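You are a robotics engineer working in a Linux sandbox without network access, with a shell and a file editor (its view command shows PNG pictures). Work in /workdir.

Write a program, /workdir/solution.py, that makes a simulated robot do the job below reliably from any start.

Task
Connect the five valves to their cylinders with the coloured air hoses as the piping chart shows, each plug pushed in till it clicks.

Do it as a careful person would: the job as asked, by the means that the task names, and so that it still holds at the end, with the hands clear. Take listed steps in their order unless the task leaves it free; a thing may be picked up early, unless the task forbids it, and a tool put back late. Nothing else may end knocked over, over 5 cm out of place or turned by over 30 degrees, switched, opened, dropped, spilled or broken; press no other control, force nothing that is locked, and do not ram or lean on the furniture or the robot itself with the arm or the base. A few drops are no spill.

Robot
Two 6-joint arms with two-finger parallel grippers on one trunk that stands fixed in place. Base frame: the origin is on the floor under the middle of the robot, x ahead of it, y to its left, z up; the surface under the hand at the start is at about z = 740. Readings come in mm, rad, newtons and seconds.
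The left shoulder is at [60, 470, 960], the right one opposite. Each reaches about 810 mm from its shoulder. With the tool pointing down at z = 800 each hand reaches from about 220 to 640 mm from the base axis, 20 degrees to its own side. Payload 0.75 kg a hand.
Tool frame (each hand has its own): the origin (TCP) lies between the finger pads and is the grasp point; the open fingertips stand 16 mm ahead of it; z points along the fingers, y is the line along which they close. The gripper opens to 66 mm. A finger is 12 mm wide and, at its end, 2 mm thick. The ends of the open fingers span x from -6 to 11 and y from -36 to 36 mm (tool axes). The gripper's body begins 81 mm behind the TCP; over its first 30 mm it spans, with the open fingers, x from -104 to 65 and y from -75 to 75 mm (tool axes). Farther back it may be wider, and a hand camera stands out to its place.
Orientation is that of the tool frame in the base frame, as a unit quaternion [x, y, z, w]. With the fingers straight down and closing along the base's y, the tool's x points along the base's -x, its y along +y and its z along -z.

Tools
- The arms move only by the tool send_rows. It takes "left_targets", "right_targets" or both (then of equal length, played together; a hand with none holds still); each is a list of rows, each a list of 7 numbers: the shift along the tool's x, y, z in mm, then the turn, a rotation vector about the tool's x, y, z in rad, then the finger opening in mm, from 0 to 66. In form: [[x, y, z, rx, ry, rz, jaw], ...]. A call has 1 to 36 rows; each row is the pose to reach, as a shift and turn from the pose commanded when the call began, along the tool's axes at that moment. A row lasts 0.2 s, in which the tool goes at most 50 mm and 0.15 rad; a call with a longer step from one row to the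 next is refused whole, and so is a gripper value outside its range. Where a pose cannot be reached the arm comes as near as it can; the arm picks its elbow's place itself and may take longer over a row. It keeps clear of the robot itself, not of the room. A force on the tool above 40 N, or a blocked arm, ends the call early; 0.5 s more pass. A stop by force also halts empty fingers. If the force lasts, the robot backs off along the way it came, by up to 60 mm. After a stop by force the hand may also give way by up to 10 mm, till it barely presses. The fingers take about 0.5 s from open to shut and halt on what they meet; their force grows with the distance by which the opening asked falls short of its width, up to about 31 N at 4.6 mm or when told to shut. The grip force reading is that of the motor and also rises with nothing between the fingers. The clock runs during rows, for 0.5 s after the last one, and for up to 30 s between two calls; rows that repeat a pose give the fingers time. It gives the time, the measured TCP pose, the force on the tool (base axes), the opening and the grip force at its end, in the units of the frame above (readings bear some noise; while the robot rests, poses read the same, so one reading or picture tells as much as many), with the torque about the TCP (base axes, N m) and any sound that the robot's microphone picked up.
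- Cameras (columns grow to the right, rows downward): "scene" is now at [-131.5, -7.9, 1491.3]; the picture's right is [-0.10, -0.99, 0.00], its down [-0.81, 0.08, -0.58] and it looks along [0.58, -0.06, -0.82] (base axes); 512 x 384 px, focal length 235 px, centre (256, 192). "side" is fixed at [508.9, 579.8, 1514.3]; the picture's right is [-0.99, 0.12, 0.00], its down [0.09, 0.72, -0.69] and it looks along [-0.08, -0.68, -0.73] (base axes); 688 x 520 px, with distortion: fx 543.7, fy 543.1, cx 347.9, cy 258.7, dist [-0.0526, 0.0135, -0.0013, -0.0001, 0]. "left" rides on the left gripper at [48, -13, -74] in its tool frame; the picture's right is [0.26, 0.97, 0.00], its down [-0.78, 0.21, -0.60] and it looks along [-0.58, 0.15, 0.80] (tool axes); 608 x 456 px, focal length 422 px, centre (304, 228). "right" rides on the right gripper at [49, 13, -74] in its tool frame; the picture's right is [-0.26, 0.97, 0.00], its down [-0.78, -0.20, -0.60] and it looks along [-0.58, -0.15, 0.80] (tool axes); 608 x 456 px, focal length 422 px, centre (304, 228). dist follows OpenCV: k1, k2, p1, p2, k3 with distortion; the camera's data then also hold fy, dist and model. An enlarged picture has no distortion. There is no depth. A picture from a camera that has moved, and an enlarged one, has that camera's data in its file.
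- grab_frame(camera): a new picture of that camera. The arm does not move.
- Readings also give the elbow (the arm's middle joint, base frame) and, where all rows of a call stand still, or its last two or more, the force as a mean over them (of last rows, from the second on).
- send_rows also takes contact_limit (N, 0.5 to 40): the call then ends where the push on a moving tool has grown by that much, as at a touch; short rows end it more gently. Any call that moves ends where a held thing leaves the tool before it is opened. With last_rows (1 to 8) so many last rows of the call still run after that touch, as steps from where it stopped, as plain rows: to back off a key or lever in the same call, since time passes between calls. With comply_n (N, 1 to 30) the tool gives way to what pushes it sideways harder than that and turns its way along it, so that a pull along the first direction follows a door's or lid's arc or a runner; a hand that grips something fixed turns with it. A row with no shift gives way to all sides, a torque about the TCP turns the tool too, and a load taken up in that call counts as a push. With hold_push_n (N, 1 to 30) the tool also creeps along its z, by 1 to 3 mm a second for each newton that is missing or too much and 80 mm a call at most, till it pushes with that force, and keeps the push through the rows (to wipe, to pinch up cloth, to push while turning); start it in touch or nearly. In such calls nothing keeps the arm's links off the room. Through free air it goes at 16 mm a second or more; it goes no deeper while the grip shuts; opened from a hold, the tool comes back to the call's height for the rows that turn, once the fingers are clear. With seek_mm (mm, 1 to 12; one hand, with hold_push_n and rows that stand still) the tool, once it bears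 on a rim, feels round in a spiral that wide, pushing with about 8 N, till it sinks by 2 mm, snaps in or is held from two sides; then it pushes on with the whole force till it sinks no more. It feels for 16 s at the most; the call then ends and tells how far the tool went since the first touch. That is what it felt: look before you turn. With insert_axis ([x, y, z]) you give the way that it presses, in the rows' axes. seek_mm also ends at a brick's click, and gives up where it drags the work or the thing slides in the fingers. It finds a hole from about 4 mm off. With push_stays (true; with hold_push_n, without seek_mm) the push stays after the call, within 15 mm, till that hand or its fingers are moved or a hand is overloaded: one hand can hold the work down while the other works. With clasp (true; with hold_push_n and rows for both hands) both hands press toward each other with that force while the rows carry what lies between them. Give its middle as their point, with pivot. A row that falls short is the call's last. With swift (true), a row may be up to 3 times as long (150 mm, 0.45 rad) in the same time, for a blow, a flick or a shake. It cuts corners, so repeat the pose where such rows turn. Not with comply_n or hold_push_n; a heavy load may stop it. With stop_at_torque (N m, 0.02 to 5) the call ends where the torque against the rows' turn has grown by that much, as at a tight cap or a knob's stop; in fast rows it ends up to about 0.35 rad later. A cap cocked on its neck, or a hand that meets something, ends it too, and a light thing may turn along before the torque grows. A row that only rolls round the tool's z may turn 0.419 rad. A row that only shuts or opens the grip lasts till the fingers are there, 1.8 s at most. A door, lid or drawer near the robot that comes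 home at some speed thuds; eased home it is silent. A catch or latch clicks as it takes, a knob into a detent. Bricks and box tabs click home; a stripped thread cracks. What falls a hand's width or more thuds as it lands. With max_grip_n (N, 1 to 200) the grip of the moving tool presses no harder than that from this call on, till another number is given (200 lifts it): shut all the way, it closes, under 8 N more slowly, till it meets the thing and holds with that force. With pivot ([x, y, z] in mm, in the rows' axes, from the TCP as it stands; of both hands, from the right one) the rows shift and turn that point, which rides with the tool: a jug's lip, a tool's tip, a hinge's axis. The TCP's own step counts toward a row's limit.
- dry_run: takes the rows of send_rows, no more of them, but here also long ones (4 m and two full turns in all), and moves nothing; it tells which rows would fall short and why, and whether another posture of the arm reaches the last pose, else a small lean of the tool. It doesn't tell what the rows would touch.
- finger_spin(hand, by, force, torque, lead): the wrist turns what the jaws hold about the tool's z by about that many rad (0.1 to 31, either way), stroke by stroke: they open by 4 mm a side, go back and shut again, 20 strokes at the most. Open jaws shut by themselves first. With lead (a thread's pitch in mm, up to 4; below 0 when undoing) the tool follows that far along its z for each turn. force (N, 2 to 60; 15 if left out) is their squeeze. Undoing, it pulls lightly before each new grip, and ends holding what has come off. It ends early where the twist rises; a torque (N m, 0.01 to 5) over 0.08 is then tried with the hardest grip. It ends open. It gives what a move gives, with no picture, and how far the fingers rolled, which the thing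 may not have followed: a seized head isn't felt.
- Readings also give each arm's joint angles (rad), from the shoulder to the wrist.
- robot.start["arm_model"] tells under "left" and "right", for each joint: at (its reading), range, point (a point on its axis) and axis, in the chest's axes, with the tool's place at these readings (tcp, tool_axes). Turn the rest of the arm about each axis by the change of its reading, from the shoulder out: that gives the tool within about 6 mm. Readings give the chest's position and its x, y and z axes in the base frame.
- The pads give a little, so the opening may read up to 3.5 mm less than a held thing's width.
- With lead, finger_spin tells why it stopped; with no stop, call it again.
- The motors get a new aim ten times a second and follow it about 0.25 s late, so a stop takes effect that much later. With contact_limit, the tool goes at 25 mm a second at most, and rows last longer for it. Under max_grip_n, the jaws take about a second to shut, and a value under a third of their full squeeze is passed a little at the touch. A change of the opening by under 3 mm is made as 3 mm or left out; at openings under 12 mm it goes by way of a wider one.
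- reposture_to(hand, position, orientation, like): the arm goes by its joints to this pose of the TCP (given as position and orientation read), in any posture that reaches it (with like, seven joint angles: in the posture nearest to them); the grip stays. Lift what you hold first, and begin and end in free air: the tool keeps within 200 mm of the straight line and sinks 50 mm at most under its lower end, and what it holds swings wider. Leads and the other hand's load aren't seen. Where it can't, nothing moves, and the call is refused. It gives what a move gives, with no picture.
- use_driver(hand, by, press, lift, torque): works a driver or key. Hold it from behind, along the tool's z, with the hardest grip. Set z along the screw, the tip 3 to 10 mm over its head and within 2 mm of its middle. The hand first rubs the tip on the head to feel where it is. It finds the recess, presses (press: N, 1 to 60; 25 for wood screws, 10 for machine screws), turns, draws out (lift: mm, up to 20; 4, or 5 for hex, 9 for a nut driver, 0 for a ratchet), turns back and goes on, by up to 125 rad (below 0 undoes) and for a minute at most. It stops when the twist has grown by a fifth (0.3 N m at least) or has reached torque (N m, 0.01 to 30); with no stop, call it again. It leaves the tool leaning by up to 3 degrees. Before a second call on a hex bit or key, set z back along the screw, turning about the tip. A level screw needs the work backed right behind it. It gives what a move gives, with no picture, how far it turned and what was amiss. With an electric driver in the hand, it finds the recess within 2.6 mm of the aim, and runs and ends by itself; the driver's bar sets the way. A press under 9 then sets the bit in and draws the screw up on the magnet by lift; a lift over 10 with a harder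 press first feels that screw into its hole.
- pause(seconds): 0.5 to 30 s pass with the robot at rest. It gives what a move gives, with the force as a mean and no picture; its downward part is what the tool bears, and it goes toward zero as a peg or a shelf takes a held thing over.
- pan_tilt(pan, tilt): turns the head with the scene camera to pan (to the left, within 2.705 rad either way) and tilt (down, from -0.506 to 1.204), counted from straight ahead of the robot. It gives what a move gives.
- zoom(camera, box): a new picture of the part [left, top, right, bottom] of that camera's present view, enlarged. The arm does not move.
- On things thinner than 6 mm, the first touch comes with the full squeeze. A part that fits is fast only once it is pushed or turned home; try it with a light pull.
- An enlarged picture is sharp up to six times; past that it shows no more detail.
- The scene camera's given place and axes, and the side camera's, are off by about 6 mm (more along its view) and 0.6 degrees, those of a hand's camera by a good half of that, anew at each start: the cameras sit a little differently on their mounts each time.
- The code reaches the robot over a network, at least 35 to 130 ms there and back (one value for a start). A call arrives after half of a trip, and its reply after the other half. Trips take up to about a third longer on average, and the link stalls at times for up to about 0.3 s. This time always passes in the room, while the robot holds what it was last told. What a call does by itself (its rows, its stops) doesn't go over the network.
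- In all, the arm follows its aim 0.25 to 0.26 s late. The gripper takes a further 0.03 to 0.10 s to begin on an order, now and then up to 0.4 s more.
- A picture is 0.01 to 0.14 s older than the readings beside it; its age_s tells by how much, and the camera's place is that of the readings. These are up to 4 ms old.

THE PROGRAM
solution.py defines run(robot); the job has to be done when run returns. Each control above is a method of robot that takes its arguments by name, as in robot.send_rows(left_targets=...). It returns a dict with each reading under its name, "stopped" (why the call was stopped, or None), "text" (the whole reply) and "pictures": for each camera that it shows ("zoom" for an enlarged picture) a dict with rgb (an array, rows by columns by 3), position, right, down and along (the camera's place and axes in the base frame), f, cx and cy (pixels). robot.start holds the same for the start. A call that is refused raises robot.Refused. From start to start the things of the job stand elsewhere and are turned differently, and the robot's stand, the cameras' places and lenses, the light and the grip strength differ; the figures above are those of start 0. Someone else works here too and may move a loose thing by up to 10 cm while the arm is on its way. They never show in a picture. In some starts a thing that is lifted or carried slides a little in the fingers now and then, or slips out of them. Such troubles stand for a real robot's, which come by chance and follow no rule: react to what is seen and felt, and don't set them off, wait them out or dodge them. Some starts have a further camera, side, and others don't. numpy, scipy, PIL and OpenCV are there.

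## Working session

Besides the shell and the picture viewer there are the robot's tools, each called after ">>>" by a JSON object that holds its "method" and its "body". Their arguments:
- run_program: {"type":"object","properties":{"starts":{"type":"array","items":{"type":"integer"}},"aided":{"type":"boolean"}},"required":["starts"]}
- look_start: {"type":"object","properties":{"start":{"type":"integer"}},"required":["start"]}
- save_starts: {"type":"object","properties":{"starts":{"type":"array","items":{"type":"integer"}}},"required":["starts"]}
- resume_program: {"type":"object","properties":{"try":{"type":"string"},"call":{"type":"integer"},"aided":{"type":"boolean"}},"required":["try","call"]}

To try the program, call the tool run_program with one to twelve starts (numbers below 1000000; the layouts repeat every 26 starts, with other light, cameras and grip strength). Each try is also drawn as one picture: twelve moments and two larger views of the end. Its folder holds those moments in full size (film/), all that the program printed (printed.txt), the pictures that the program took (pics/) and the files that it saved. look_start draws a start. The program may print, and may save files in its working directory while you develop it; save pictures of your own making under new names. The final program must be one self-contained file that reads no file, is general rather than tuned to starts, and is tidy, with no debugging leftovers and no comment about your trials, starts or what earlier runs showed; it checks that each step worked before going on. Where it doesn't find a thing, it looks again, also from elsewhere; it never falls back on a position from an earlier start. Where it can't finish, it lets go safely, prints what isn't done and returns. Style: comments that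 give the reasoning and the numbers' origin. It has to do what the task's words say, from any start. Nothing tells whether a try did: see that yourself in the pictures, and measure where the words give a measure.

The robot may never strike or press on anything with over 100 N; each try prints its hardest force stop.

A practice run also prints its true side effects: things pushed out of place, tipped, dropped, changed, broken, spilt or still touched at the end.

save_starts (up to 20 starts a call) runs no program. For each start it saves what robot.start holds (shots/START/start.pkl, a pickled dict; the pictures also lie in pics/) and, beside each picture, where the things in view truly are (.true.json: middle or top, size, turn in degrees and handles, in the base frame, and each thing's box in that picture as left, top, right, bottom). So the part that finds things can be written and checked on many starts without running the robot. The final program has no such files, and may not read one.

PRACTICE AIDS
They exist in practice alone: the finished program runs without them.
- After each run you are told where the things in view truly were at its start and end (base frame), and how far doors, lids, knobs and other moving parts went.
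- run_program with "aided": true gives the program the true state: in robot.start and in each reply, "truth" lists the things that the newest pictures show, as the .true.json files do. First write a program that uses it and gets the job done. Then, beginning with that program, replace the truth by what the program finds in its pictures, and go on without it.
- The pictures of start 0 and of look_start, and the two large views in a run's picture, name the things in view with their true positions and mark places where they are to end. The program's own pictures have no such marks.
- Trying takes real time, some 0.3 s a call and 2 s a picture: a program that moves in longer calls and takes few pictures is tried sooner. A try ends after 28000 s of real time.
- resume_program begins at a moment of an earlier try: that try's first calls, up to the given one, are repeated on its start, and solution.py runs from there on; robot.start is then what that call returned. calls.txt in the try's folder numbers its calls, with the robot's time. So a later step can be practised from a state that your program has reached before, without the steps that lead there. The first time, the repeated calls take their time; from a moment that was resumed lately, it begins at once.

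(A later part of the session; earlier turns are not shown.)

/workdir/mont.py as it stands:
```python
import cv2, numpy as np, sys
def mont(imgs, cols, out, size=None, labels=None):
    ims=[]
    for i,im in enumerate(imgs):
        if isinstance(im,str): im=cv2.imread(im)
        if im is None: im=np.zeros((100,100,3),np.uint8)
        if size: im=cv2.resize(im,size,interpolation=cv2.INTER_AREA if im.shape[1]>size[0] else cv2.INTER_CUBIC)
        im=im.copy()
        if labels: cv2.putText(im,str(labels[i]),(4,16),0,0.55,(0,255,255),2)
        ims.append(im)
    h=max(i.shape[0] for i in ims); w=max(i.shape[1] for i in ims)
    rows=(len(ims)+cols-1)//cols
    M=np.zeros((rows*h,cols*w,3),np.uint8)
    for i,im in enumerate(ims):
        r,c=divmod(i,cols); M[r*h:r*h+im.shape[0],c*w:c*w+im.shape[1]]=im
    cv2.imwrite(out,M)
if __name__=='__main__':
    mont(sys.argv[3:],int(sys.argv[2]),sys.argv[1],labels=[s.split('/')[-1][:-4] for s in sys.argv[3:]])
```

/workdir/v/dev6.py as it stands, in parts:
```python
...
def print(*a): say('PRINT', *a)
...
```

```bash
cd /workdir && sed -n 1000,1420p solution.py
```

```text
        return inverse(self.rack @ nudge(errors[8:14])) @ self.arm.pose(true) @ nudge(errors[14:])

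    def pose(self, q=None):
        """The tool's pose by the learnt errors, and by the last sighting of the rack on top of them."""
        q = self.q if q is None else q
        return inverse(self.fix) @ self.modelled(q, self.errors, self.arm.load(q))

    def angles(self, T):
        """The readings at which the tool has a pose; None out of reach."""
        e = self.errors
        q = self.arm.angles(self.rack @ nudge(e[8:14]) @ self.fix @ T @ inverse(nudge(e[14:])))
        return None if q is None else q - e[:6] - np.r_[0, 0, 0, e[6:8], 0] * self.arm.load(q - e[:6])

    def room(self, T):
        return self.arm.room(self.angles(T))

    def forget(self):
        """Drops the correction that held near the last place sighted."""
        self.fix, self.fix_cov, self.sighted_at = np.eye(4), spread(2.5, .6), None

    # ---- looking

    def look(self):
        return grab(self.robot, self.side)

    def hide_fingers(self, view, sides=(-1, 1), grow=4):
        for side in sides:
            view.hide(apply(self.mount, finger_hull(self.gap, side)), grow)

    def to_camera(self):
        """Takes points from the rack's frame to that of the hand's camera."""
        return self.mount @ inverse(self.pose())

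    def find_mount(self, views):
        """Places the camera on the gripper by the open fingers' outline; it is 2 to 4 mm off as given."""
        read = frame(Rotation.from_quat(self.reply[self.side + '_orientation']).as_matrix(),
                     self.reply[self.side + '_position'])
        given, edges = inverse(views[-1].pose) @ read, finger_edges(self.gap)
        matchers, fits = [Matcher(view, 44, 2) for view in views], []
        # At a wrong distance a rib of one finger passes for its outline, so each distance is tried.
        for farther in range(-8, 17, 2):
            scores = sum(matcher.scores(edges, shifted(given, farther * Z)) for matcher in matchers)
            shift = matchers[0].shifts.reshape(-1, 2)[scores.argmax()] * 95 / views[0].f  # the tips are 95 mm away
            fits.append(Fit(views, lambda eye: edges, lambda x: nudge(x) @ given, spread([3, 3, 4], .35),
                            [12, 8, 5, 3, 2], np.r_[shift, farther, 0, 0, 0]))
        fit = max(fits, key=lambda fit: fit.share)
        self.mount = fit.pose
        return fit.share > .75

    def sight_rack(self, view, y, wide=0):
        """Corrects the pose by the rack round the place y; `wide` (pixels) first searches that far."""
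        at, T, here = frame(p=y * Y), self.to_camera(), self.pose()
        if wide:
            matcher, edges = Matcher(view, wide, 2), rack_edges(inverse(T)[:3, 3])
            rolled = [frame(spin(Z, roll)) @ T for roll in np.arange(-8, 9, 1.6) * DEG * wide / 80]
            (_, (du, dv)), T = max(((matcher.best(edges, T), T) for T in rolled), key=lambda match: match[0][0])
            T = nudge([0, 0, 0, -dv / view.f, du / view.f, 0]) @ T
            prior, reaches = spread(12, 3), [14, 10, 7, 5, 3, 2, 2]
        elif self.sighted_at is None:
            prior, reaches = self.fix_cov, [12, 8, 5, 3, 2, 2]
        else:
            # The readings hold to about a fiftieth of the way gone since.
            gone = np.linalg.norm(here[:3, 3] - self.sighted_at)
            prior, reaches = self.fix_cov + spread(.3 + gone / 50, .08 + gone / 300), [6, 4, 2, 2]
        fit = Fit([view], rack_edges, lambda x: T @ at @ nudge(x) @ inverse(at), prior, reaches)
        if fit.share < .6 or fit.count < 25:
            return None
        self.fix = self.modelled(self.q, self.errors, self.arm.load(self.q)) @ inverse(self.mount) @ fit.pose
        self.fix_cov, self.sighted_at = fit.cov, self.pose()[:3, 3]
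        # The arm's model is good to about 0.7 mm and 0.15 degrees at best.
        weight = np.linalg.inv(np.linalg.cholesky(
            np.linalg.inv(fit.info + np.linalg.inv(spread(30, 10))) + spread(.7, .15)))
        return self.q.copy(), self.arm.load(self.q), inverse(at) @ inverse(fit.pose) @ self.mount, at, weight

    def learn(self, sighting):
        """Fits the arm's errors to all the sightings of the rack so far."""
        self.sightings.append(sighting)

        def misses(u):
            return np.concatenate([u] + [weight @ numbers(seen @ inverse(self.modelled(q, u * DOUBT, load)) @ at)
                                         for q, load, seen, at, weight in self.sightings])

        self.errors = DOUBT * least_squares(misses, self.errors / DOUBT, loss='soft_l1', f_scale=2, max_nfev=8).x
        self.forget()

    # ---- moving

    def slack(self, q):
        """The aim's lead over each joint as it moves down and up: sag under load, and friction.

        The friction is taken at four fifths of its size, so that a reversal errs on the short side.
        """
        load = self.arm.load(q)
        sag = -np.array([0, 2.15, 1.8, 10, 5.8, 0]) * load
        friction = np.array([2, 4.8, 2.7, 3.3, 4.3, 3.5]) + np.array([0, 1, 1.5, 6, 0, 0]) * abs(load)
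        return (sag - .8 * friction) / 1000, (sag + .8 * friction) / 1000

    def rest(self):
        """The aim that holds the arm where it is."""
        return self.q + np.mean(self.slack(self.q), 0)

    def send(self, aims):
        """Sends the motors through joint aims; raises Setback if the robot stops short."""
        aims = list(aims) + [aims[-1]]
        for first in range(0, len(aims), 36):  # a call takes 36 rows
            origin, batch = inverse(self.arm.pose(self.aim)), aims[first:first + 36]
            rows = [[*map(float, numbers(origin @ self.arm.pose(aim))), float(self.jaw)] for aim in batch]
            self.read(self.robot.send_rows(**{self.side + '_targets': rows}))
            self.aim = batch[-1]
            if self.reply['stopped']:
                self.aim = self.rest()
                raise Setback(self.reply['stopped'])

    def follow(self, route, pace=1.):
        """Moves freely through joint angles, leading each joint by its slack in the way that it turns."""
        aims, q, lead = [], self.q, self.aim - self.q
        for goal in route:
            low, high = self.slack(goal)
            still = np.array([.3, .3, .3, 1.5, 1, 3]) / 1000  # turns that shift the tool by 0.2 mm or less
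            lead = np.where(goal - q > still, high, np.where(goal - q < -still, low, np.clip(lead, low, high)))
            last = aims[-1] if aims else self.aim
            step = numbers(inverse(self.arm.pose(last)) @ self.arm.pose(goal + lead))
            count = int(max(np.linalg.norm(step[:3]) / 40, np.linalg.norm(step[3:]) / .12,
                            abs(goal + lead - last).max() / .15) / pace) + 1
            aims += [last + (goal + lead - last) * (i + 1) / count for i in range(count)]
            q = goal
        self.send(aims)
        self.aim = self.q + np.clip(self.aim - self.q, *self.slack(self.q))

    def step_to(self, T, pace=.5):
        """A short move through free air."""
        q = self.angles(T)
        if self.arm.room(q) < -.02 or abs(q - self.q).max() > np.pi:
            raise Setback('out of reach')
        self.follow([q], pace)

    def glide(self, shift):
        """Shifts the aim without turning it.

        Small turns reach the motors in jumps of some 10 mrad, which throw the tool about by 2 mm;
        plain shifts that keep their direction are followed to 0.3 mm.
        """
        aim = self.arm.angles(shifted(self.arm.pose(self.aim), self.rack[:3, :3] @ shift))
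        if self.arm.room(aim) < -.1:
            raise Setback('out of reach')
        self.send([aim])
        # The stiff joints would lag this far only under some 40 N. So the robot has cut the move short unasked.
        if abs(self.aim - self.rest())[STIFFNESS > 80].max() > .05:
            self.aim = self.rest()
            raise Setback('the arm falls short')

    def dip(self, point, wary):
        """One step of sinking. Friction alone reads up to 6 N, and in touch the arm gives a millimetre for 4.5 N."""
        shift, load = point - self.pose()[:3, 3], self.force[2]
        if wary or load > 6.5:
            shift = np.r_[shift[:2] * (load < 12), max(shift[2], (load - 12) / 4.5)]
        self.glide(shift)

    def sink(self, point, heights):
        """Glides down to heights over a point; what it meets on the way, it bears on with about 12 N."""
        for height in heights:
            self.dip(point + height * Z, height < 2)
        for _ in range(6):  # where the shoulder has to reverse, its slack swallows up to 15 mm
            if self.force[2] < 9.5 and self.pose()[2, 3] - point[2] > height + 2.5:
                self.dip(point + height * Z, True)
        if self.force[2] > 6.5:  # fingertips that are pressed on the bench would jam as they close
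            self.glide(self.force[2] / 4.5 * Z)

    def press(self, T, lead, force, at):
        """Aims at a pose, plus the slack `lead`, plus what the joints' springs need for a force at a point."""
        q = self.angles(T)
        if q is None:
            raise Setback('out of reach')
        J = self.arm.jacobian(q, apply(self.arm.pose(q) @ inverse(T), at))
        yields = J[:3].T @ self.rack[:3, :3] / 1000 / STIFFNESS[:, None]  # rad per N along the rack's axes
        # The robot counts as blocked once its weak waist lags by 0.13 rad. A side force, which the bore
        # bears, keeps the waist under that.
        waist = yields[0] @ force
        force = force - (waist - np.clip(waist, -.11, .11)) / yields[0, 1] * Y
        aim = q + lead + yields @ force
        count = int(abs(aim - self.aim).max() / .04) + 2
        self.send([self.aim + (aim - self.aim) * (i + 1) / count for i in range(count)])

    def relax(self):
        """Takes off whatever force the aim holds."""
        self.send([self.aim + (self.rest() - self.aim) * share for share in (.34, .67, 1)])

    def set_jaw(self, opening):
        self.jaw = opening
        self.send([self.aim] * 2)

    def reposture(self, T):
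        """Lets the robot find its own way to a pose of the base frame."""
        self.read(self.robot.reposture_to(hand=self.side, position=[float(v) for v in T[:3, 3]],
                                          orientation=Rotation.from_matrix(T[:3, :3]).as_quat().tolist()))
        self.aim = self.arm.angles(T)


# ---------------------------------------------------------------- keeping clear, and choosing grips

# Leant this far, the housing on the gripper's back stays in front of the cylinders' heads,
# and the camera looks at the port from just above the plug.
LEAN = 40 * DEG
OVERHEAD = BENCH + 100  # the fingertips then clear the hoses, which arch up to 50 mm from their ports
OPENING = 27.  # leaves 5 mm beside the sleeve, and passes between seated plugs


def skin(xs, ys, zs, pitch=14):
    """Points over a box."""
    axes = [np.linspace(a, b, int(abs(b - a) / pitch) + 2) for a, b in (xs, ys, zs)]
    grid = np.stack(np.meshgrid(*axes, indexing='ij'), -1)
    inner = np.zeros(grid.shape[:3], bool)
    inner[1:-1, 1:-1, 1:-1] = True
    return grid[~inner]


# The gripper in the tool's axes: rail, motor and wrist, housing, camera; a finger's edges and its root, y from its pad.
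BODY = np.vstack([skin((-28, 28), (-75, 75), (-81, -108)), skin((-32, 32), (-38, 38), (-108, -270), 22),
                  skin((-105, -28), (-22, 22), (-97, -138)), skin((38, 65), (-25, 25), (-72, -98))])
BLADE = np.vstack([FINGER[:3] + (FINGER[[5, 4, 3]] - FINGER[:3]) * share for share in np.arange(0, 1.1, .25)])
DIGIT = np.vstack([BLADE, skin((-24, 28), (0, 36), (-45, -81), 18)])


def pair(finger, gap):
    """The same points of both fingers."""
    finger = finger + gap / 2 * Y
    return np.vstack([finger, finger * (1, -1, 1)])


def gripper_points(gap):
    return np.vstack([pair(DIGIT, gap), BODY])


def rack_clearance(points):
    """How near the nearest of some points is to the rack."""
    outside = np.maximum(np.maximum(RACK_BOXES[:, 0] - points[:, None], points[:, None] - RACK_BOXES[:, 1]), 0)
    return np.sqrt((outside ** 2).sum(-1).min())


def clearance(hand, T, gap, survey):
    """The gripper's least distance from the rack, from foreign things and from the robot's own base plate."""
    points = apply(T, gripper_points(gap))
    base = apply(hand.rack, points)
    plate = np.maximum(base[:, 0] - 178, base[:, 2] - 843).min()  # the robot lets it come no nearer than this
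    near = points[points[:, 0] > -40]
    return min(rack_clearance(near) if len(near) else 40, survey.clearance(points), plate)


def elbow_clearance(hand, q, survey):
    """The elbow's distance from the wall at the bench's right end; the arm is some 100 mm thick there."""
    return apply(inverse(hand.rack), hand.arm.chain(q)[1][2])[1] - survey.right_end - 50


def lying(place, yaw):
    """The frame of a plug that lies flat on the bench."""
    return frame(spin(Z, yaw), (place[0], place[1], LYING))


def level(plug):
    """A plug's frame without its roll."""
    return frame(spin(Z, heading(plug)) @ spin(Y, -np.arcsin(np.clip(plug[2, 0], -1, 1))), plug[:3, 3])


class Grip:
    """A way to hold a plug by its sleeve: the tool's lean and roll, facing the tip or (backward) the hose."""

    def __init__(self, lean, roll, backward=False):
        self.lean, self.roll, self.backward = lean, roll, backward
        # The pads reach past the sleeve's axis until the lower fingertip is at the bench.
        down = np.array([np.sin(lean), 0, np.cos(lean)])
        past = (8 - 7 * abs(np.sin(roll))) / np.cos(roll)
        tip, along = np.array([4.1, 0, 14.5]), np.array([.1, 0, 1])  # the pad's middle line
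        touch = tip + along * ((FINGER[:3] @ down).max() - past - tip @ down) / (along @ down)
        R = tool_turn(np.pi * backward, lean, roll)
        self.tool = frame(R, GRIP * X - R @ touch)  # in the plug's frame

    def poses(self, plug):
        """Where the tool looks from afar, where it looks from just above, and where it grips."""
        T = level(plug) @ self.tool
        back = -spin(Z, heading(plug) + np.pi * self.backward)[:, 0] * (.3 + self.lean)
        return shifted(T, 62 * back + 55 * Z), shifted(T, 11 * back + 22 * Z), T

    def cost(self, hand, plug, survey, spare=0.):
        """How awkward this grip is here, or None if it cannot be had; `spare` asks for more room."""
        poses, facing = self.poses(plug), wrap(heading(plug) + np.pi * self.backward)
        q = hand.angles(poses[2])
        room = min(hand.arm.room(q), hand.room(poses[0]))
        # The twist follows the waist and the heading. Past its end the wrist would have to unwind and kink the hose.
        if room < .04 + spare / 100 or abs(facing) > 140 * DEG or abs(twist(q) - q[0] - hand.sign * facing) > np.pi:
            return None
        clear = min(clearance(hand, T, OPENING, survey) for T in poses[::-2])
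        if clear < 5 + spare or survey.under_plugs(apply(poses[2], pair(BLADE, OPENING))):
            return None
        return abs(self.roll) / DEG + 5 * self.backward + 200 * max(0, .15 - room) + 2 * max(0, 14 - clear)


PLUGGING_GRIPS = [Grip(LEAN, roll * DEG) for roll in (0, -12, 12, -24, 24)]
MOVING_GRIPS = [Grip(lean * DEG, roll * DEG, backward) for roll in (0, -18, 18, -36, 36)
                for backward in (False, True) for lean in (20, 40, 0)]
# A bare hose is only 6 mm high, so both fingertips have to come down flat on the bench.
HOSE_GRIPS = [Grip(lean * DEG, 0, backward) for lean in (0, 15) for backward in (False, True)]


def best_grip(grips, hand, plug, survey, spare=0., tried=()):
    """(cost, grip), or None. Grips that were tried in vain give way to others."""
    best = None
    for grip in grips:
        cost = grip.cost(hand, plug, survey, spare)
        if cost is not None:
            best = min(best or (np.inf, None), (cost + 30 * tried.count(grip), grip), key=lambda choice: choice[0])
            if best[0] < 6:
                break
    return best


def unrolled(held):
    """A held plug's frame (in the tool's) rolled so that its y lies along the tool's."""
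    z = unit(np.cross(held[:3, 0], Y))
    return frame(np.c_[held[:3, 0], np.cross(z, held[:3, 0]), z], held[:3, 3])


def centred(held):
    """A held plug's frame as the pads leave it: midway between them, and parallel to them."""
    axis = unit(held[:3, 0] * (1, 0, 1))
    return frame(np.c_[axis, Y, np.cross(axis, Y)], held[:3, 3] * (1, 0, 1))


def offering(held, tip, roll):
    """The tool's pose that holds the plug along X with its tip at a point."""
    return frame(spin(X, roll), np.asarray(tip) - TIP * X) @ inverse(unrolled(held))


def port_roll(hand, held, port):
    """(cost, roll): the least roll about the port's axis at which the arm can push a held plug home."""
    best = None
    for roll in np.array([0, -6, 6, -12, 12, -18, 18, -24, 24, -32, 32]) * DEG:
        first, home = (offering(held, (x, PORT_Y[port], 0), roll) for x in (-55, 14))
        start, end = hand.angles(first), hand.angles(home)
        room, clear = min(map(hand.arm.room, (start, end))), rack_clearance(apply(home, BODY))
        if (room > .04 and clear > 2 and abs(end - start).max() < np.pi
                and (hand.held is None or not unwinds(hand.q, start))):
            cost = abs(roll) / DEG + 300 * max(0, .16 - room) + 3 * max(0, 10 - clear)
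            best = min(best or (cost, roll), (cost, roll))
    return best


def route(hand, waypoints):
    """Joint angles along straight lines through poses, bending the line where it is hard to follow."""
    angles, start, end = [], hand.pose(), hand.angles(waypoints[-1])
    if hand.arm.room(end) < -.02:
        return None
    for goal in waypoints:
        way = numbers(inverse(start) @ goal)
        count = int(max(np.linalg.norm(way[:3]) / 75, np.linalg.norm(way[3:]) / .35)) + 1
        line = [hand.angles(between(start, goal, (i + 1) / count)) for i in range(count)]
        angles += [q for q in line[:-1] if hand.arm.room(q) > .08] + line[-1:]
        start = goal
    # A wrist joint that would pass its end and come back stays on this side of it.
    return [q for q in angles if (abs(q - hand.q) + abs(q - end) - abs(end - hand.q)).max() < np.pi]


def route_clearance(hand, angles, survey, gap, loaded):
    """The least clearance on the way, leaving out the first 15 mm, where the tool is known to be free.

    Away from its ends only a quarter of the height over the bench counts, since hoses arch up from it.
    """
    least, last, ends = 99., hand.q, np.array([hand.pose(q)[:3, 3] for q in (hand.q, angles[-1])])
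    for q in angles:
        count = int(abs(q - last).max() / .07) + 1
        for i in range(count):
            now = last + (q - last) * (i + 1) / count
            T = hand.pose(now)
            if np.linalg.norm(T[:3, 3] - ends[0]) > 15:
                points = apply(T, np.vstack([gripper_points(gap)[::3], loaded]))
                height, away = points[:, 2].min() - BENCH, distances(T[None, :2, 3], ends[:, :2])[0] > 50
                least = min(least, clearance(hand, T, gap, survey), height / 4 if away else height - 10,
                            rack_clearance(points[-len(loaded):]), elbow_clearance(hand, now, survey))
        last = q
    return least


def travel(hand, goal, survey, held=None, pace=1., high=False):
    """Goes to a pose over the top of all hoses, and higher or farther from the rack if told to or if need be."""
    start = hand.pose()
    loaded = np.zeros((1, 3)) if held is None else apply(held, [[TIP, 0, 0], [0, 0, 0]])
    gap = max(hand.gap, hand.jaw)
    wanted = min(14., clearance(hand, goal, gap, survey) - 3, clearance(hand, start, gap, survey))
    best = None
    low, lofty = ((0, 0), (0, -100), (50, -100), (50, -160)), ((130, -120), (130, -200), (220, -150))
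    for rise, back in low * (not high) + lofty * (held is None):  # the lofty ones would tear a plug from the fingers
        raised = [frame(T[:3, :3], (min(T[0, 3], back), T[1, 3], max(T[2, 3], OVERHEAD + rise))) for T in (start, goal)]
        stops = [T for T, end in zip(raised, (start, goal)) if abs(T - end).max() > 8 and hand.room(T) > 0]
        angles = route(hand, stops + [goal])
        if angles is None or held is not None and unwinds(hand.q, *angles):
            break
        clear = route_clearance(hand, angles, survey, gap, loaded)
        if best is None or clear > best[0] + 1:
            best = clear, angles
        if clear >= wanted:
            break
    if best is None or best[0] < min(3., wanted):
        raise Setback('no clear way')
    hand.follow(best[1], pace)
    if np.linalg.norm(hand.pose()[:3, 3] - goal[:3, 3]) > 25:  # a free arm arrives within 10 mm
        raise Setback('something holds the hand back')


# ---------------------------------------------------------------- carrying a loose hose
# A stage is a place for the held plug: x, y, height over the bench, heading and dip in degrees.
# A hose is stiff. It leaves the plug straight, and its other end hangs some 120 mm behind and 390 mm lower.

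HANG = 490.  # from this height the other end clears all that lies on the bench
# Where a hose can end that makes a quarter turn from its port: how awkward it is, x, and how far to the side.
FAR_PLACES = ((0, -150, 340), (8, -125, 345), (12, -150, 300), (20, -175, 335), (25, -130, 270))
PLAIN_HOLD = inverse(PLUGGING_GRIPS[0].tool)


def carrying(held, stage):
    """The tool's pose that has the held plug at a stage."""
    x, y, height, yaw, dip = stage
    return frame(spin(Z, yaw * DEG) @ spin(Y, dip * DEG), (x, y, BENCH + height)) @ inverse(unrolled(held))
```

```bash
cd /workdir && P=runs/041_start323/pics; python3 mont.py v/a.png 4 $P/310_zoom.png $P/334_zoom.png $P/339_left.png $P/360_zoom.png $P/366_right.png $P/383_zoom.png $P/389_left.png $P/398_left.png $P/411_zoom.png $P/416_right.png $P/436_zoom.png $P/441_left.png $P/455_left.png 2>/dev/null; python3 mont.py v/a.png 4 $P/334_zoom.png $P/339_left.png $P/360_zoom.png $P/366_right.png $P/383_zoom.png $P/389_left.png $P/398_left.png $P/411_zoom.png $P/416_right.png $P/436_zoom.png $P/441_left.png $P/455_left.png; python3 -c "
import cv2; a=cv2.imread('v/a.png'); print(a.shape); cv2.imwrite('v/a.png', cv2.resize(a,None,fx=1800/a.shape[1],fy=1800/a.shape[1],interpolation=cv2.INTER_AREA))"; sed -n '296,396p' runs/041_start323/calls.txt | awk '{printf "%s@%s %s; ",$1,$2,substr($4,1,4)}'
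```

```text
(1368, 2432, 3)
296@415.0 zoom; 297@415.1 zoom; 298@422.1 send; 299@422.2 grab; 300@424.0 send; 301@424.0 grab; 302@425.3 send; 303@426.3 send; 304@427.2 send; 305@428.2 send; 306@429.1 send; 307@430.1 send; 308@431.0 send; 309@432.0 send; 310@433.3 send; 311@434.7 send; 312@438.9 send; 313@440.0 send; 314@441.0 send; 315@441.9 send; 316@443.5 send; 317@444.8 send; 318@447.0 send; 319@452.4 send; 320@452.5 zoom; 321@452.5 zoom; 322@452.6 zoom; 323@458.5 send; 324@458.6 grab; 325@460.4 send; 326@460.4 grab; 327@461.7 send; 328@462.6 send; 329@463.6 send; 330@464.5 send; 331@465.4 send; 332@466.8 send; 333@468.1 send; 334@470.5 send; 335@471.6 send; 336@472.6 send; 337@473.5 send; 338@474.9 send; 339@476.2 send; 340@477.6 send; 341@482.4 send; 342@482.4 zoom; 343@482.5 zoom; 344@482.5 zoom; 345@490.6 send; 346@490.6 grab; 347@492.9 send; 348@492.9 grab; 349@494.1 send; 350@495.0 send; 351@496.0 send; 352@496.9 send; 353@498.0 send; 354@499.3 send; 355@500.7 send; 356@502.0 send; 357@502.1 grab; 358@505.9 send; 359@507.3 send; 360@509.8 send; 361@510.8 send; 362@511.7 send; 363@512.7 send; 364@515.2 send; 365@516.6 send; 366@518.8 send; 367@524.6 send; 368@524.6 zoom; 369@524.7 zoom; 370@524.7 zoom; 371@533.4 send; 372@533.5 grab; 373@535.5 send; 374@535.5 grab; 375@536.8 send; 376@537.8 send; 377@538.7 send; 378@539.6 send; 379@540.6 send; 380@541.5 send; 381@542.9 send; 382@544.2 send; 383@546.8 send; 384@548.0 send; 385@548.9 send; 386@549.9 send; 387@550.8 send; 388@552.2 send; 389@553.6 send; 390@554.9 send; 391@560.9 send; 392@561.0 zoom; 393@561.0 zoom; 394@561.1 zoom; 395@568.4 send; 396@568.4 grab; 
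```

View /workdir/v/a.png

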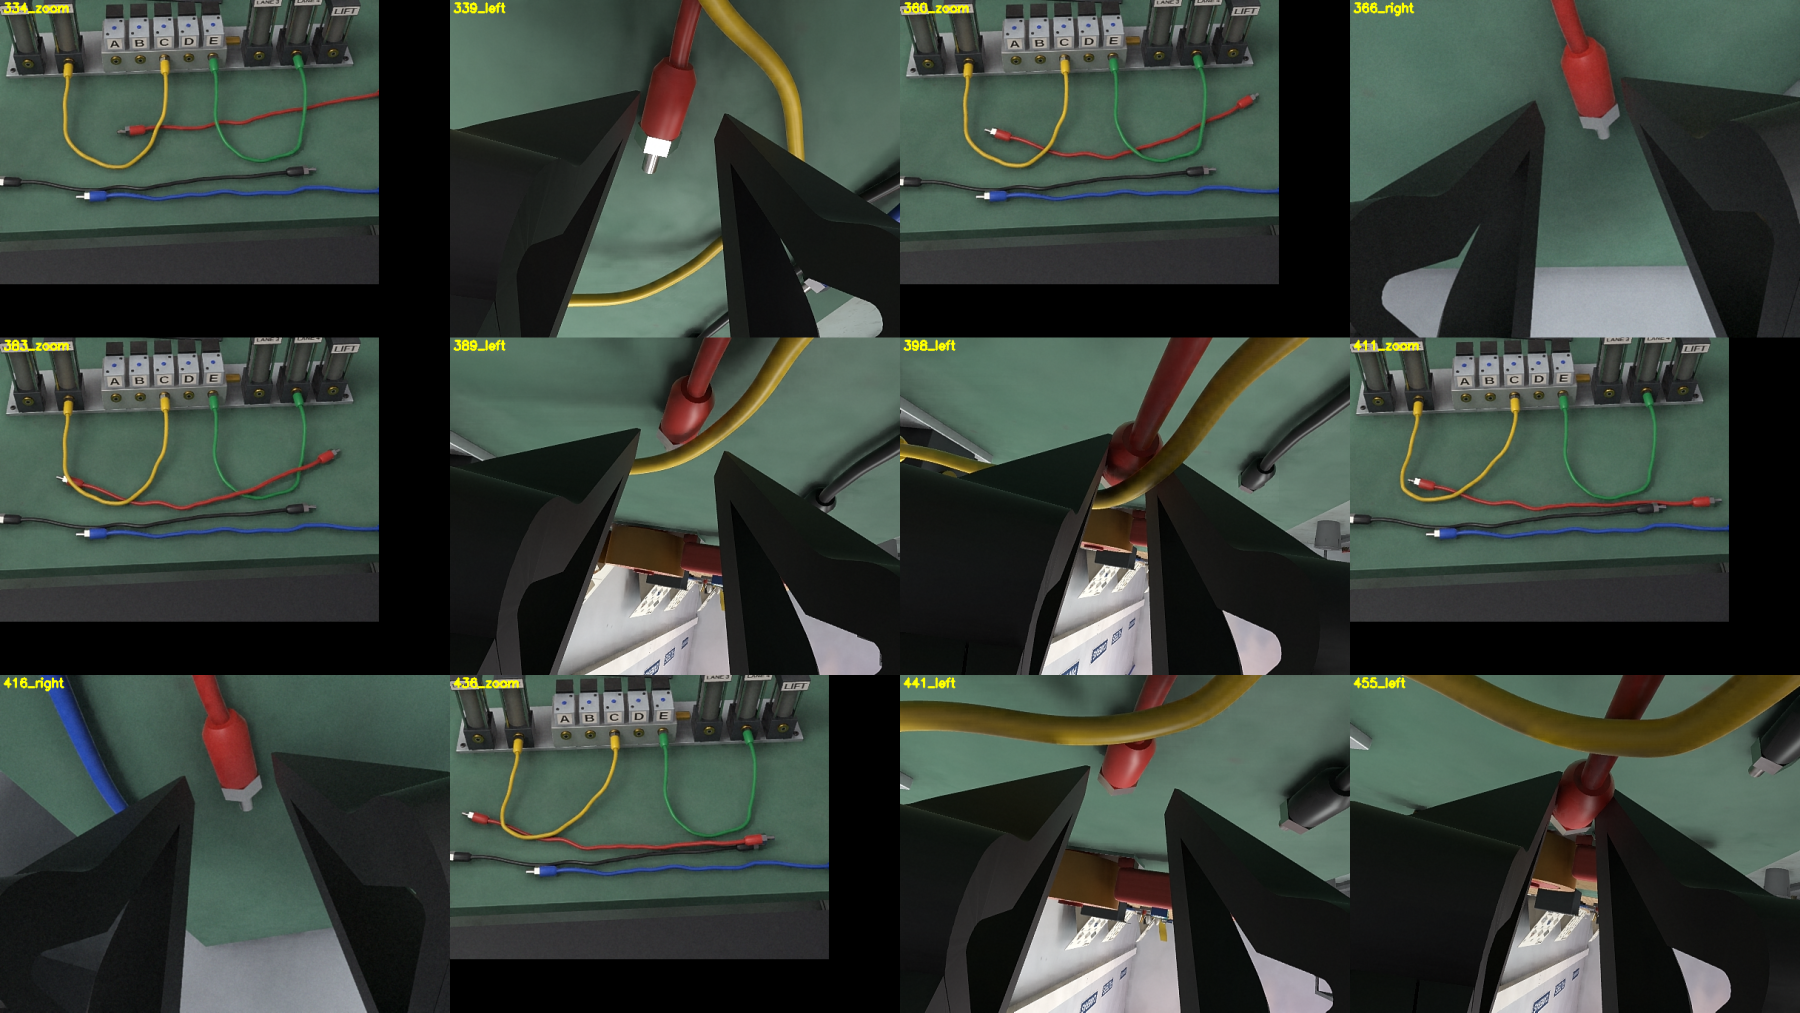

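```bash
cd /workdir && sed -n 1420,1860p solution.py
```

```text
    return frame(spin(Z, yaw * DEG) @ spin(Y, dip * DEG), (x, y, BENCH + height)) @ inverse(unrolled(held))


def can_carry(hand, held, stage, survey):
    """Whether the arm reaches a stage with 0.1 rad to spare and its elbow off the wall."""
    q = hand.angles(carrying(held, stage))
    return hand.arm.room(q) > .1 and elbow_clearance(hand, q, survey) > 14


def lowering(hand, held, port, far, survey):
    """The stages that set a hanging hose's other end down at `far` and lay it from there toward a port, or None.

    The plug points along the bench until the hose lies, for the bench is shallower than a hose is long.
    """
    s, y, stages = hand.sign, PORT_Y[port], []
    for stage in ((far[0] + 17, far[1] - s * 120, HANG, -s * 82, 0), (far[0] + 17, far[1] - s * 120, 415, -s * 82, 0),
                  (far[0] * .7, far[1] - s * 330, 268, -s * 67, 10),
                  (-80, y + s * max(s * (far[1] - y) - 370, -60), 156, -s * 32, 10)):
        # An arm at full stretch stays a little to its own side, and lower for that.
        nearby = (stage + k * np.array([0, s * 15, -8, 0, 0]) for k in range(1 if stage[2] > 400 else 5))
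        stages.append(next((near for near in nearby if can_carry(hand, held, near, survey)), None))
    return None if any(stage is None for stage in stages) else stages


def hoisting(hand, held, plug, top, survey):
    """The stages that draw a hose up along its own line, which shifts no other, and turn it in the air to `top`."""
    s, (x, y, _) = hand.sign, apply(plug, 200 * X)
    drawn = np.array([np.clip(x, -185, -100), s * min(s * y, 460), 150, heading(plug) / DEG, 0])
    above = np.r_[drawn[:2], HANG, drawn[3:]]
    up = next((stage for stage in np.linspace(above, top, 26) if can_carry(hand, held, stage, survey)), top)
    stages = [drawn, up] if can_carry(hand, held, drawn, survey) else [up]
    if s * up[3] > 0:  # the hose swings round behind the plug, so it turns near the rack
        halfway = up + (top - up) * up[3] / (up[3] - top[3])
        stages.append(np.r_[-90, halfway[1:]])
    return stages + [top]


def quarter_turn(handle, port, side, along):
    """Places through which a hand swings a hose from its port round to one side, holding it `along` mm out.

    It first draws the hose in and up, which brings an end that hangs over the bench's edge above the bench.
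    """
    radius = min(125, (along - 50) / (np.pi / 2))
    last = np.array([-50 - radius, side * (along - 50 - radius * (np.pi / 2 - 1)), 0])
    mouth = np.array([0, PORT_Y[port], LYING])
    turn = wrap(side * 102 * DEG - heading(handle))
    place = lambda point, share: frame(spin(Z, heading(handle) + share * turn), mouth + point)
    first, up = handle[:3, 3] - mouth, .65 * along * Z
    return [place(.65 * first + up, 0), place(.33 * (first + last) + up, .6), place(.7 * last + up, 1),
            place(.9 * last + .4 * up, 1), place(last, 1)]


# ---------------------------------------------------------------- the job

BENCH_Z = 740.  # the height given for the work surface; the hands' cameras correct it
# Pushes in N as the joints' springs are set for them; with friction the largest reads close to the robot's 40 N stop.
FIRM_PUSH, MOST_PUSH = 14., 20.
MOST_STEPS = 60  # ten plugs take about fifteen steps; the rest is room for bad luck
HEAD_TURNS = ((-.05, .85), (-.15, .7), (.1, .95), (-.3, .8), (.25, .8))  # pan and tilt

# A port to fill, with the ways to serve it: (cost, hand, far). With `far` the hand first lifts the whole
# hose and lays it out afresh, so that its other plug comes to lie there.
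Goal = collections.namedtuple('Goal', 'colour port ways')
# A hand takes a hose at `handle`, which is its plug or (`bare`) the hose itself, and either lays that down
# at `place`, perhaps by way of the places `via`, or plugs it in. By the step `pin` the other hand helps.
Step = collections.namedtuple('Step', 'cost colour port hand grip handle bare place via far pin',
                              defaults=(False, None, (), None, None))


class Job:
    """What is known of the job, and the choice and the doing of its steps."""

    def __init__(self, robot):
        self.robot = Link(robot)
        self.hands = [Hand(self.robot, side) for side in ('left', 'right')]
        self.head_turns = list(HEAD_TURNS)
        self.colours = self.survey = self.whole = self.camera = None
        self.clicked, self.seated = set(), set()  # ports whose plug has clicked, and those where it still sits
        self.wedged = set()  # ports in which a plug has stuck short of its click
        self.short = {}  # ports whose plug has come a little way out again, and by how many mm
        self.history = []  # the steps so far that have not seated a plug
        self.misjudged = []  # plugs as the head's camera placed them, and as a hand's camera then found them
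        self.refuges = []  # where the thing in the hand can be laid down after a setback
        self.pin = None  # the step by which a hand is holding a hose down

    # ---- getting to know the place

    @staticmethod
    def parking(hand):
        """High over the arm's own corner of the bench, out of the head camera's way (base frame)."""
        return frame(tool_turn(-hand.sign * 10 * DEG, 10 * DEG), (330, hand.sign * 430, 1000))

    def park(self, hand):
        """Opens wide and rises before it turns, so that a hose that clings to a finger drops off."""
        hand.forget()
        try:
            if rack_clearance(apply(hand.pose(), gripper_points(60))) > 35:
                hand.set_jaw(60.)
            travel(hand, hand.pose(hand.arm.angles(self.parking(hand))), self.survey, high=True)
        except Setback:
            with contextlib.suppress(Setback):
                hand.step_to(shifted(hand.pose(), 90 * Z - 30 * X))
            hand.reposture(self.parking(hand))

    def bench_views(self):
        """Enlarged pictures of all of the bench that the arms can reach, and of the rack up to its labels."""
        corners = list(itertools.product((190, 620), (-560, 440), (BENCH_Z,))) + [(560, 0, BENCH_Z + 150)]
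        return zoom_tiles(self.robot, self.whole, np.array(corners))

    def look_round(self):
        """Finds the rack, and reads the chart if that is still to do, with the head turned anew for each try."""
        while self.head_turns:
            pan, tilt = self.head_turns.pop(0)
            self.robot.pan_tilt(pan=pan, tilt=tilt)
            self.whole = grab(self.robot, 'scene')
            views = self.bench_views()
            found = locate_rack(views, BENCH_Z)
            if found is None:
                continue
            rack, self.camera = found
            self.survey = Survey(views, self.camera)
            if self.colours:
                return True
            for hand in self.hands:
                hand.rack = rack
            column = self.whole.pixels(inverse(self.camera)[:3, 3])[0]
            for edges in sheets(self.whole, column)[:4]:
                self.colours = read_chart(zoom(self.robot, 'scene', edges))
                if self.colours:
                    return True
        return False

    def calibrate(self, hand):
        """Learns the arm's errors from the rack, seen first from afar and then from the sides."""
        s, middle = hand.sign, 150 if hand.sign > 0 else -170
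        # The tool's x, y, z, heading and lean: they span the postures of the job, so that every joint turns.
        stands = [(-220, 0, 220, 0, 15), (-200, 0, 130, 0, 28), (-150, 150, 90, -40, 30), (-190, -110, 80, 40, 36),
                  (-260, 60, 170, -15, 25), (-230, -60, 140, 15, 30), (-160, 0, 60, 0, 40)]
        views = [hand.look()]
        for x, y, z, yaw, lean in stands:
            T = frame(tool_turn(s * yaw * DEG, lean * DEG), (x, middle + s * y, z))
            if len(hand.sightings) == 4 or hand.room(T) < .05:
                continue
            try:
                travel(hand, T, self.survey)
            except Setback:
                continue
            view = hand.look()
            if hand.mount is None or len(views) < 4:
                views.append(view)
                if not hand.find_mount(views):
                    continue
            hand.hide_fingers(view)
            # At first the arm may be 10 degrees off, which is 80 pixels; each sighting halves that.
            sighting = hand.sight_rack(view, middle, (80, 40, 24)[min(len(hand.sightings), 2)])
            if sighting:
                hand.learn(sighting)
            hand.forget()
            view.hidden[:] = 0
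        self.park(hand)
        return len(hand.sightings) >= 2

    # ---- taking a plug and laying it down

    @staticmethod
    def spot(hand, step, expected, doubt):
        """The handle's pose by the hand's camera, or None if it does not show where it is expected."""
        view, T = hand.look(), hand.to_camera()
        hand.hide_fingers(view)
        if step.bare:
            found = find_hose(view, step.colour, T @ expected @ frame(p=(GRIP, 0, -5)))
            if found is None:
                return None
            # It is gripped as if it were a plug's sleeve, but no lower than the bench allows.
            found = inverse(T) @ found @ frame(p=(-GRIP, 0, -2))
            return shifted(found, max(0, LYING - found[2, 3]) * Z)
        fit = fit_plug(view, step.colour, T @ level(expected), doubt)
        # A plug that seems sunk in the bench by more than the arm's error is nearer to the camera than it seems.
        plug = inverse(T) @ fit.pose
        ray = plug[:3, 3] - inverse(T)[:3, 3]
        return shifted(plug, max(0, LYING - 2 - plug[2, 3]) * ray / ray[2]) if fit.share > .55 else None

    def grasp(self, step):
        """Shuts the fingers on a plug or a hose that lies on the bench; gives the handle's pose.

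        The head camera places it to some 7 mm and 5 degrees, a look from afar to half of that,
        and a last look from just above to about a millimetre.
        """
        hand, grip, handle = step.hand, step.grip, step.handle
        hand.jaw = 40.  # wide enough for the camera to see between the fingers
        travel(hand, grip.poses(handle)[0], self.survey)
        seen = self.spot(hand, step, handle, spread([7, 6, 3.5], [40, 3, 5]))
        hand.jaw = OPENING
        if seen is None:
            # Another hose may cross the line of sight, or prop up this one so that its plug lies nose down.
            tipped = shifted(handle @ frame(spin(Y, 15 * DEG)), 4 * Z)
            hand.step_to(shifted(grip.poses(tipped)[0], 20 * Z))
            seen = self.spot(hand, step, handle if step.bare else tipped, spread([7, 6, 3.5], [40, 8, 7]))
        if seen is None:
            raise Setback('it is not where it was')
        for _ in range(3):
            handle = seen
            if grip.cost(hand, handle, self.survey, -4) is None:
                self.misjudged.append((step.handle, lying(handle[:2, 3], heading(handle))))
                raise Setback('it lies awkwardly')
            hand.step_to(grip.poses(handle)[1])
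            seen = self.spot(hand, step, handle, spread([3.5, 2.5, 2], [40, 2, 2.5]))
            if seen is None:
                break
            off = numbers(inverse(hand.pose()) @ grip.poses(seen)[1])
            if np.linalg.norm(off[:3]) < 7 and np.linalg.norm(off[3:]) < 5 * DEG:
                handle = seen
                break
        goal = grip.poses(handle)[2]
        # In a rolled grip the lower finger, standing open, meets the bench early.
        floor = shifted(goal, (OPENING - 14) / 2 * abs(np.sin(grip.roll)) * Z)
        hand.step_to(shifted(floor, 13 * Z))
        hand.sink(floor[:3, 3], (7, 2.5, .5, -1.5))  # the last 1.5 mm make sure that the fingertips are at the bench
        if hand.pose()[2, 3] - goal[2, 3] > 3.5:
            # A fingertip may stand on something beside the plug; nearer the plug it slips down between the two.
            hand.set_jaw(11. if step.bare else 19.)
            hand.sink(goal[:3, 3], (0, 0, 0))
            if hand.pose()[2, 3] - goal[2, 3] > 4.5:
                raise Setback('something is in the way of a finger')
        hand.set_jaw(0.)
        self.check_grip(step)
        return handle

    def take(self, step):
        """Grips a plug or a hose and lifts it."""
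        hand, handle = step.hand, self.grasp(step)
        hand.held, self.refuges = centred(inverse(hand.pose()) @ handle), [handle]
        if step.port in self.wedged:
            self.refuges = self.places_before(step)
            return
        nipple, survey = apply(handle, 18 * X), self.survey
        if not step.bare and min(survey.near(nipple, set(COLOURS) - {step.colour}),
                                 survey.value(survey.things, nipple[None])[0] - 10) < 20:
            # Whatever lies over the nipple would be lifted with it, so the plug is first drawn out flat.
            hand.step_to(shifted(hand.pose(), 2 * Z - 28 * level(handle)[:3, 0]))
        hand.step_to(shifted(hand.pose(), 45 * Z))
        self.check_grip(step)

    @staticmethod
    def check_grip(step):
        """The pads give by some 1.5 mm on the 15 mm sleeve. A raised 6 mm hose sits higher up, where they part."""
        least, most = (.6, 7.2) if step.bare else (11.2, 16.2)
        if not least < step.hand.gap < most:
            raise Setback('the fingers shut to %.0f mm' % step.hand.gap)

    def feel(self, hand, view, colour, search):
        """Sees how the plug lies in the fingers; it searches if told to, or if the plug seems to have slid.

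        A plug in plain sight meets 0.7 to 0.9 of its outline, and a false fit under 0.4.
        """
        hidden, view.hidden = view.hidden, np.zeros_like(view.hidden)
        hand.hide_fingers(view, (-hand.sign,), 2)
        # Against the rack the plug's outline is too unsure to tell its distance any better.
        ray = unit(inverse(hand.mount @ hand.held)[:3, 3])
        flat = np.eye(6) - .8 * np.outer(np.r_[ray, 0, 0, 0], np.r_[ray, 0, 0, 0])
        fit = fit_plug(view, colour, hand.mount @ hand.held, flat @ spread([.3, .15, .3], [1, .5, .25]) @ flat, False)
        if search or fit.share < hand.clarity - .15:
            other = fit_plug(view, colour, hand.mount @ centred(hand.held), spread([3.5, .4, 2.5], [40, 4, .7]))
            if other.share > fit.share + .1 or not hand.clarity:
                fit = other
            hand.clarity = fit.share
        view.hidden = hidden
        if fit.share < .4:
            raise Setback('the plug does not show in the fingers')
        hand.held = inverse(hand.mount) @ fit.pose

    def lay_down(self, step, place, via=()):
        """Lays what the hand holds at a place on the bench."""
        hand, T = step.hand, step.grip.poses(place)[2]
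        for stop in via:
            hand.step_to(step.grip.poses(stop)[2], .4)
        if not via:
            travel(hand, shifted(T, 30 * Z), self.survey, hand.held, .6)
        hand.step_to(shifted(T, 12 * Z))
        hand.sink(T[:3, 3], (6, 2.5))
        self.let_go(step)

    @staticmethod
    def let_go(step):
        """Opens the fingers and lifts them off."""
        step.hand.held = None
        step.hand.set_jaw(OPENING + 9 * step.bare + 19 * bool(step.via))  # a bent hose would wedge in a narrow gap
        step.hand.step_to(shifted(step.hand.pose(), 45 * Z - 10 * X))

    def places_before(self, step):
        """Places for a plug on the bench before its port, the least crowded first."""
        s = step.hand.sign
        places = [lying((x, PORT_Y[step.port] + s * dy), -s * turn * DEG)
                  for turn in (70, 35) for x in (-150, -190, -120) for dy in (0, -40, 40)]
        return sorted(places, key=lambda place: self.crowding(step.colour, place, 10))

    def unpin(self):
        """The helping hand, if there is one, lets go of the hose that it holds down."""
        if self.pin:
            pin, self.pin = self.pin, None
            with contextlib.suppress(Setback):
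                self.let_go(pin)
            self.park(pin.hand)

    def pay_out(self, step):
        """Draws the hose up out of all the others, and lays it on top of them from `far` toward its port.

        So its second plug comes to lie where it is easy to take, and no finished loop can trap it.
        """
        hand = step.hand
        stages = lowering(hand, hand.held, step.port, step.far, self.survey)
        if stages is None:
            raise Setback('the hose cannot be laid out with this grip')
        top, *downward = stages
        for stage in hoisting(hand, hand.held, step.handle, top, self.survey):
            travel(hand, carrying(hand.held, stage), self.survey, hand.held, .5)
            if stage[2] > HANG - 1:
                self.unpin()
        self.robot.pause(seconds=2)  # for the swing to die down
        self.refuges = self.places_before(step) + self.refuges
        for stage in downward:
            travel(hand, carrying(hand.held, stage), self.survey, hand.held, .4)

    # ---- plugging it in

    def align(self, hand, colour, port, search=False, wide=0):
        """Places both the plug and the port by one picture."""
        view = hand.look()
        self.feel(hand, view, colour, search)
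        hand.hide_fingers(view)
        view.hide(apply(hand.mount @ hand.held, PLUG_HULL), 3)
        for other in self.seated:
            view.hide(apply(hand.to_camera() @ seat(other), PLUG_HULL), 5)
        return hand.sight_rack(view, PORT_Y[port], wide)

    @staticmethod
    def tip(hand, port):
        """Where the held plug's tip is, counted from a port's mouth."""
        return apply(hand.pose() @ hand.held, TIP * X) - PORT_Y[port] * Y

    def approach(self, hand, colour, port, aim):
        """Brings the tip up to the port's face at the point `aim` (y, z), without a joint reversing.

        Gives the aim's lead and where the tip touches, or None if the plug has turned in the fingers.
        """
        for x in (-34, -25, -18, -12, -7.5, -4, -1.5, 1):
            tip = self.tip(hand, port)
            step = x - tip[0]
            if step > .7:
                hand.glide(np.r_[step, np.clip(.8 * (aim - tip[1:]), -.45 * step, .45 * step)])
            if x in (-18, -7.5):
                before = hand.held[:3, 0]
                self.align(hand, colour, port)
                if hand.held[:3, 0] @ before < np.cos(2.5 * DEG):
                    return None
            if x == -1.5:
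                lead, touch = hand.aim - hand.q, self.tip(hand, port)[1:]
        return lead, touch

    def push(self, hand, port, roll, lead, patience, most=MOST_PUSH):
        """Pushes along the port's axis, harder whenever the plug stalls, until it clicks.

        A tip that has not sunk in at `patience` newtons has missed the bore. The latch takes
        up to 3 mm short of the port's face, so one more push follows the click.
        """
        mouth, force, clicks = PORT_Y[port] * Y, 2., self.robot.clicks
        goal = self.tip(hand, port)
        for _ in range(21):
            before, clicked = self.tip(hand, port), self.robot.clicks > clicks
            # At its mouth the bore centres the tip, and from there the push keeps its line.
            goal = np.r_[before[0] + 1.2, (before if before[0] < 2.5 else goal)[1:]]
            hand.press(offering(hand.held, mouth + goal, roll), lead, (FIRM_PUSH if clicked else force) * X, mouth)
            depth = self.tip(hand, port)[0]
            if clicked:
                return
            if depth - before[0] < 1.2 and self.robot.clicks == clicks:
                if force >= most or (force >= patience and depth < 2):
                    return
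                force += 3

    def thrust(self, hand, port, roll, lead, patience):
        """Pushes the plug home, or else draws it out again; gives the depth that it reached."""
        clicks = self.robot.clicks
        with contextlib.suppress(Setback):
            self.push(hand, port, roll, lead, patience)
        with contextlib.suppress(Setback):
            hand.relax()
        depth = self.tip(hand, port)[0]
        if self.robot.clicks == clicks:
            if depth > 4:
                self.wedged.add(port)
            for back in (4, 10):
                hand.step_to(shifted(hand.pose(), -back * X))
            self.wedged.discard(port)
        return depth

    def insert(self, hand, colour, port, roll):
        """Offers the held plug to the port until it clicks, aiming a little differently after each miss.

        Each offer begins 45 mm back, which is way enough for all joints to take up their slack.
        Pushed hard on the face, a plug turns in the fingers; so only every third offer gets over 5 N to sink in.
        """
        mouth, misses, clicks = PORT_Y[port] * Y, [], self.robot.clicks
        offer = lambda *point: offering(hand.held, mouth + point, roll)
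        if port in self.wedged:
            self.thrust(hand, port, roll, hand.aim - hand.q, MOST_PUSH)
            if self.robot.clicks > clicks:
                return None
        travel(hand, offer(-62, 0, 2), self.survey, hand.held, .6)
        sighting = self.align(hand, colour, port)
        if sighting is None:
            hand.step_to(offer(-70, 0, 20))
            sighting = self.align(hand, colour, port, wide=24)
        if sighting is None:
            raise Setback('the port does not show')
        for attempt in range(7):
            roll = self.check_hold(hand, colour, port)
            hand.step_to(offer(-45, 0, 0))
            if arrival := self.approach(hand, colour, port, next_try(misses)):
                lead, touch = arrival
                if self.thrust(hand, port, roll, lead, 5 + 6 * (attempt % 3 == 2)) < 5.5:
                    misses.append(touch)
                if self.robot.clicks > clicks:
                    return sighting
            hand.step_to(offer(-62, 0, 2))
            self.align(hand, colour, port, True)
        raise Setback('the plug does not go in')

    def check_hold(self, hand, colour, port):
        """The roll for pushing the plug home as it is held now.

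        A plug that shows badly, or sits at the very fingertips, is better taken anew than pushed.
        Black shows less against the fingers, and each earlier step for the port lowers the demand.
        """
        excuse = .03 * sum(step.port == port for step in self.history) + .13 * (colour == 'black')
        if hand.clarity < .56 - excuse or apply(hand.held, GRIP * X) @ (np.sin(LEAN), 0, np.cos(LEAN)) > 16.5:
            raise Setback('the plug sits badly in the fingers')
        way = port_roll(hand, hand.held, port)
        if way is None:
            raise Setback('the port is out of reach with this grip')
        return way[1]
```

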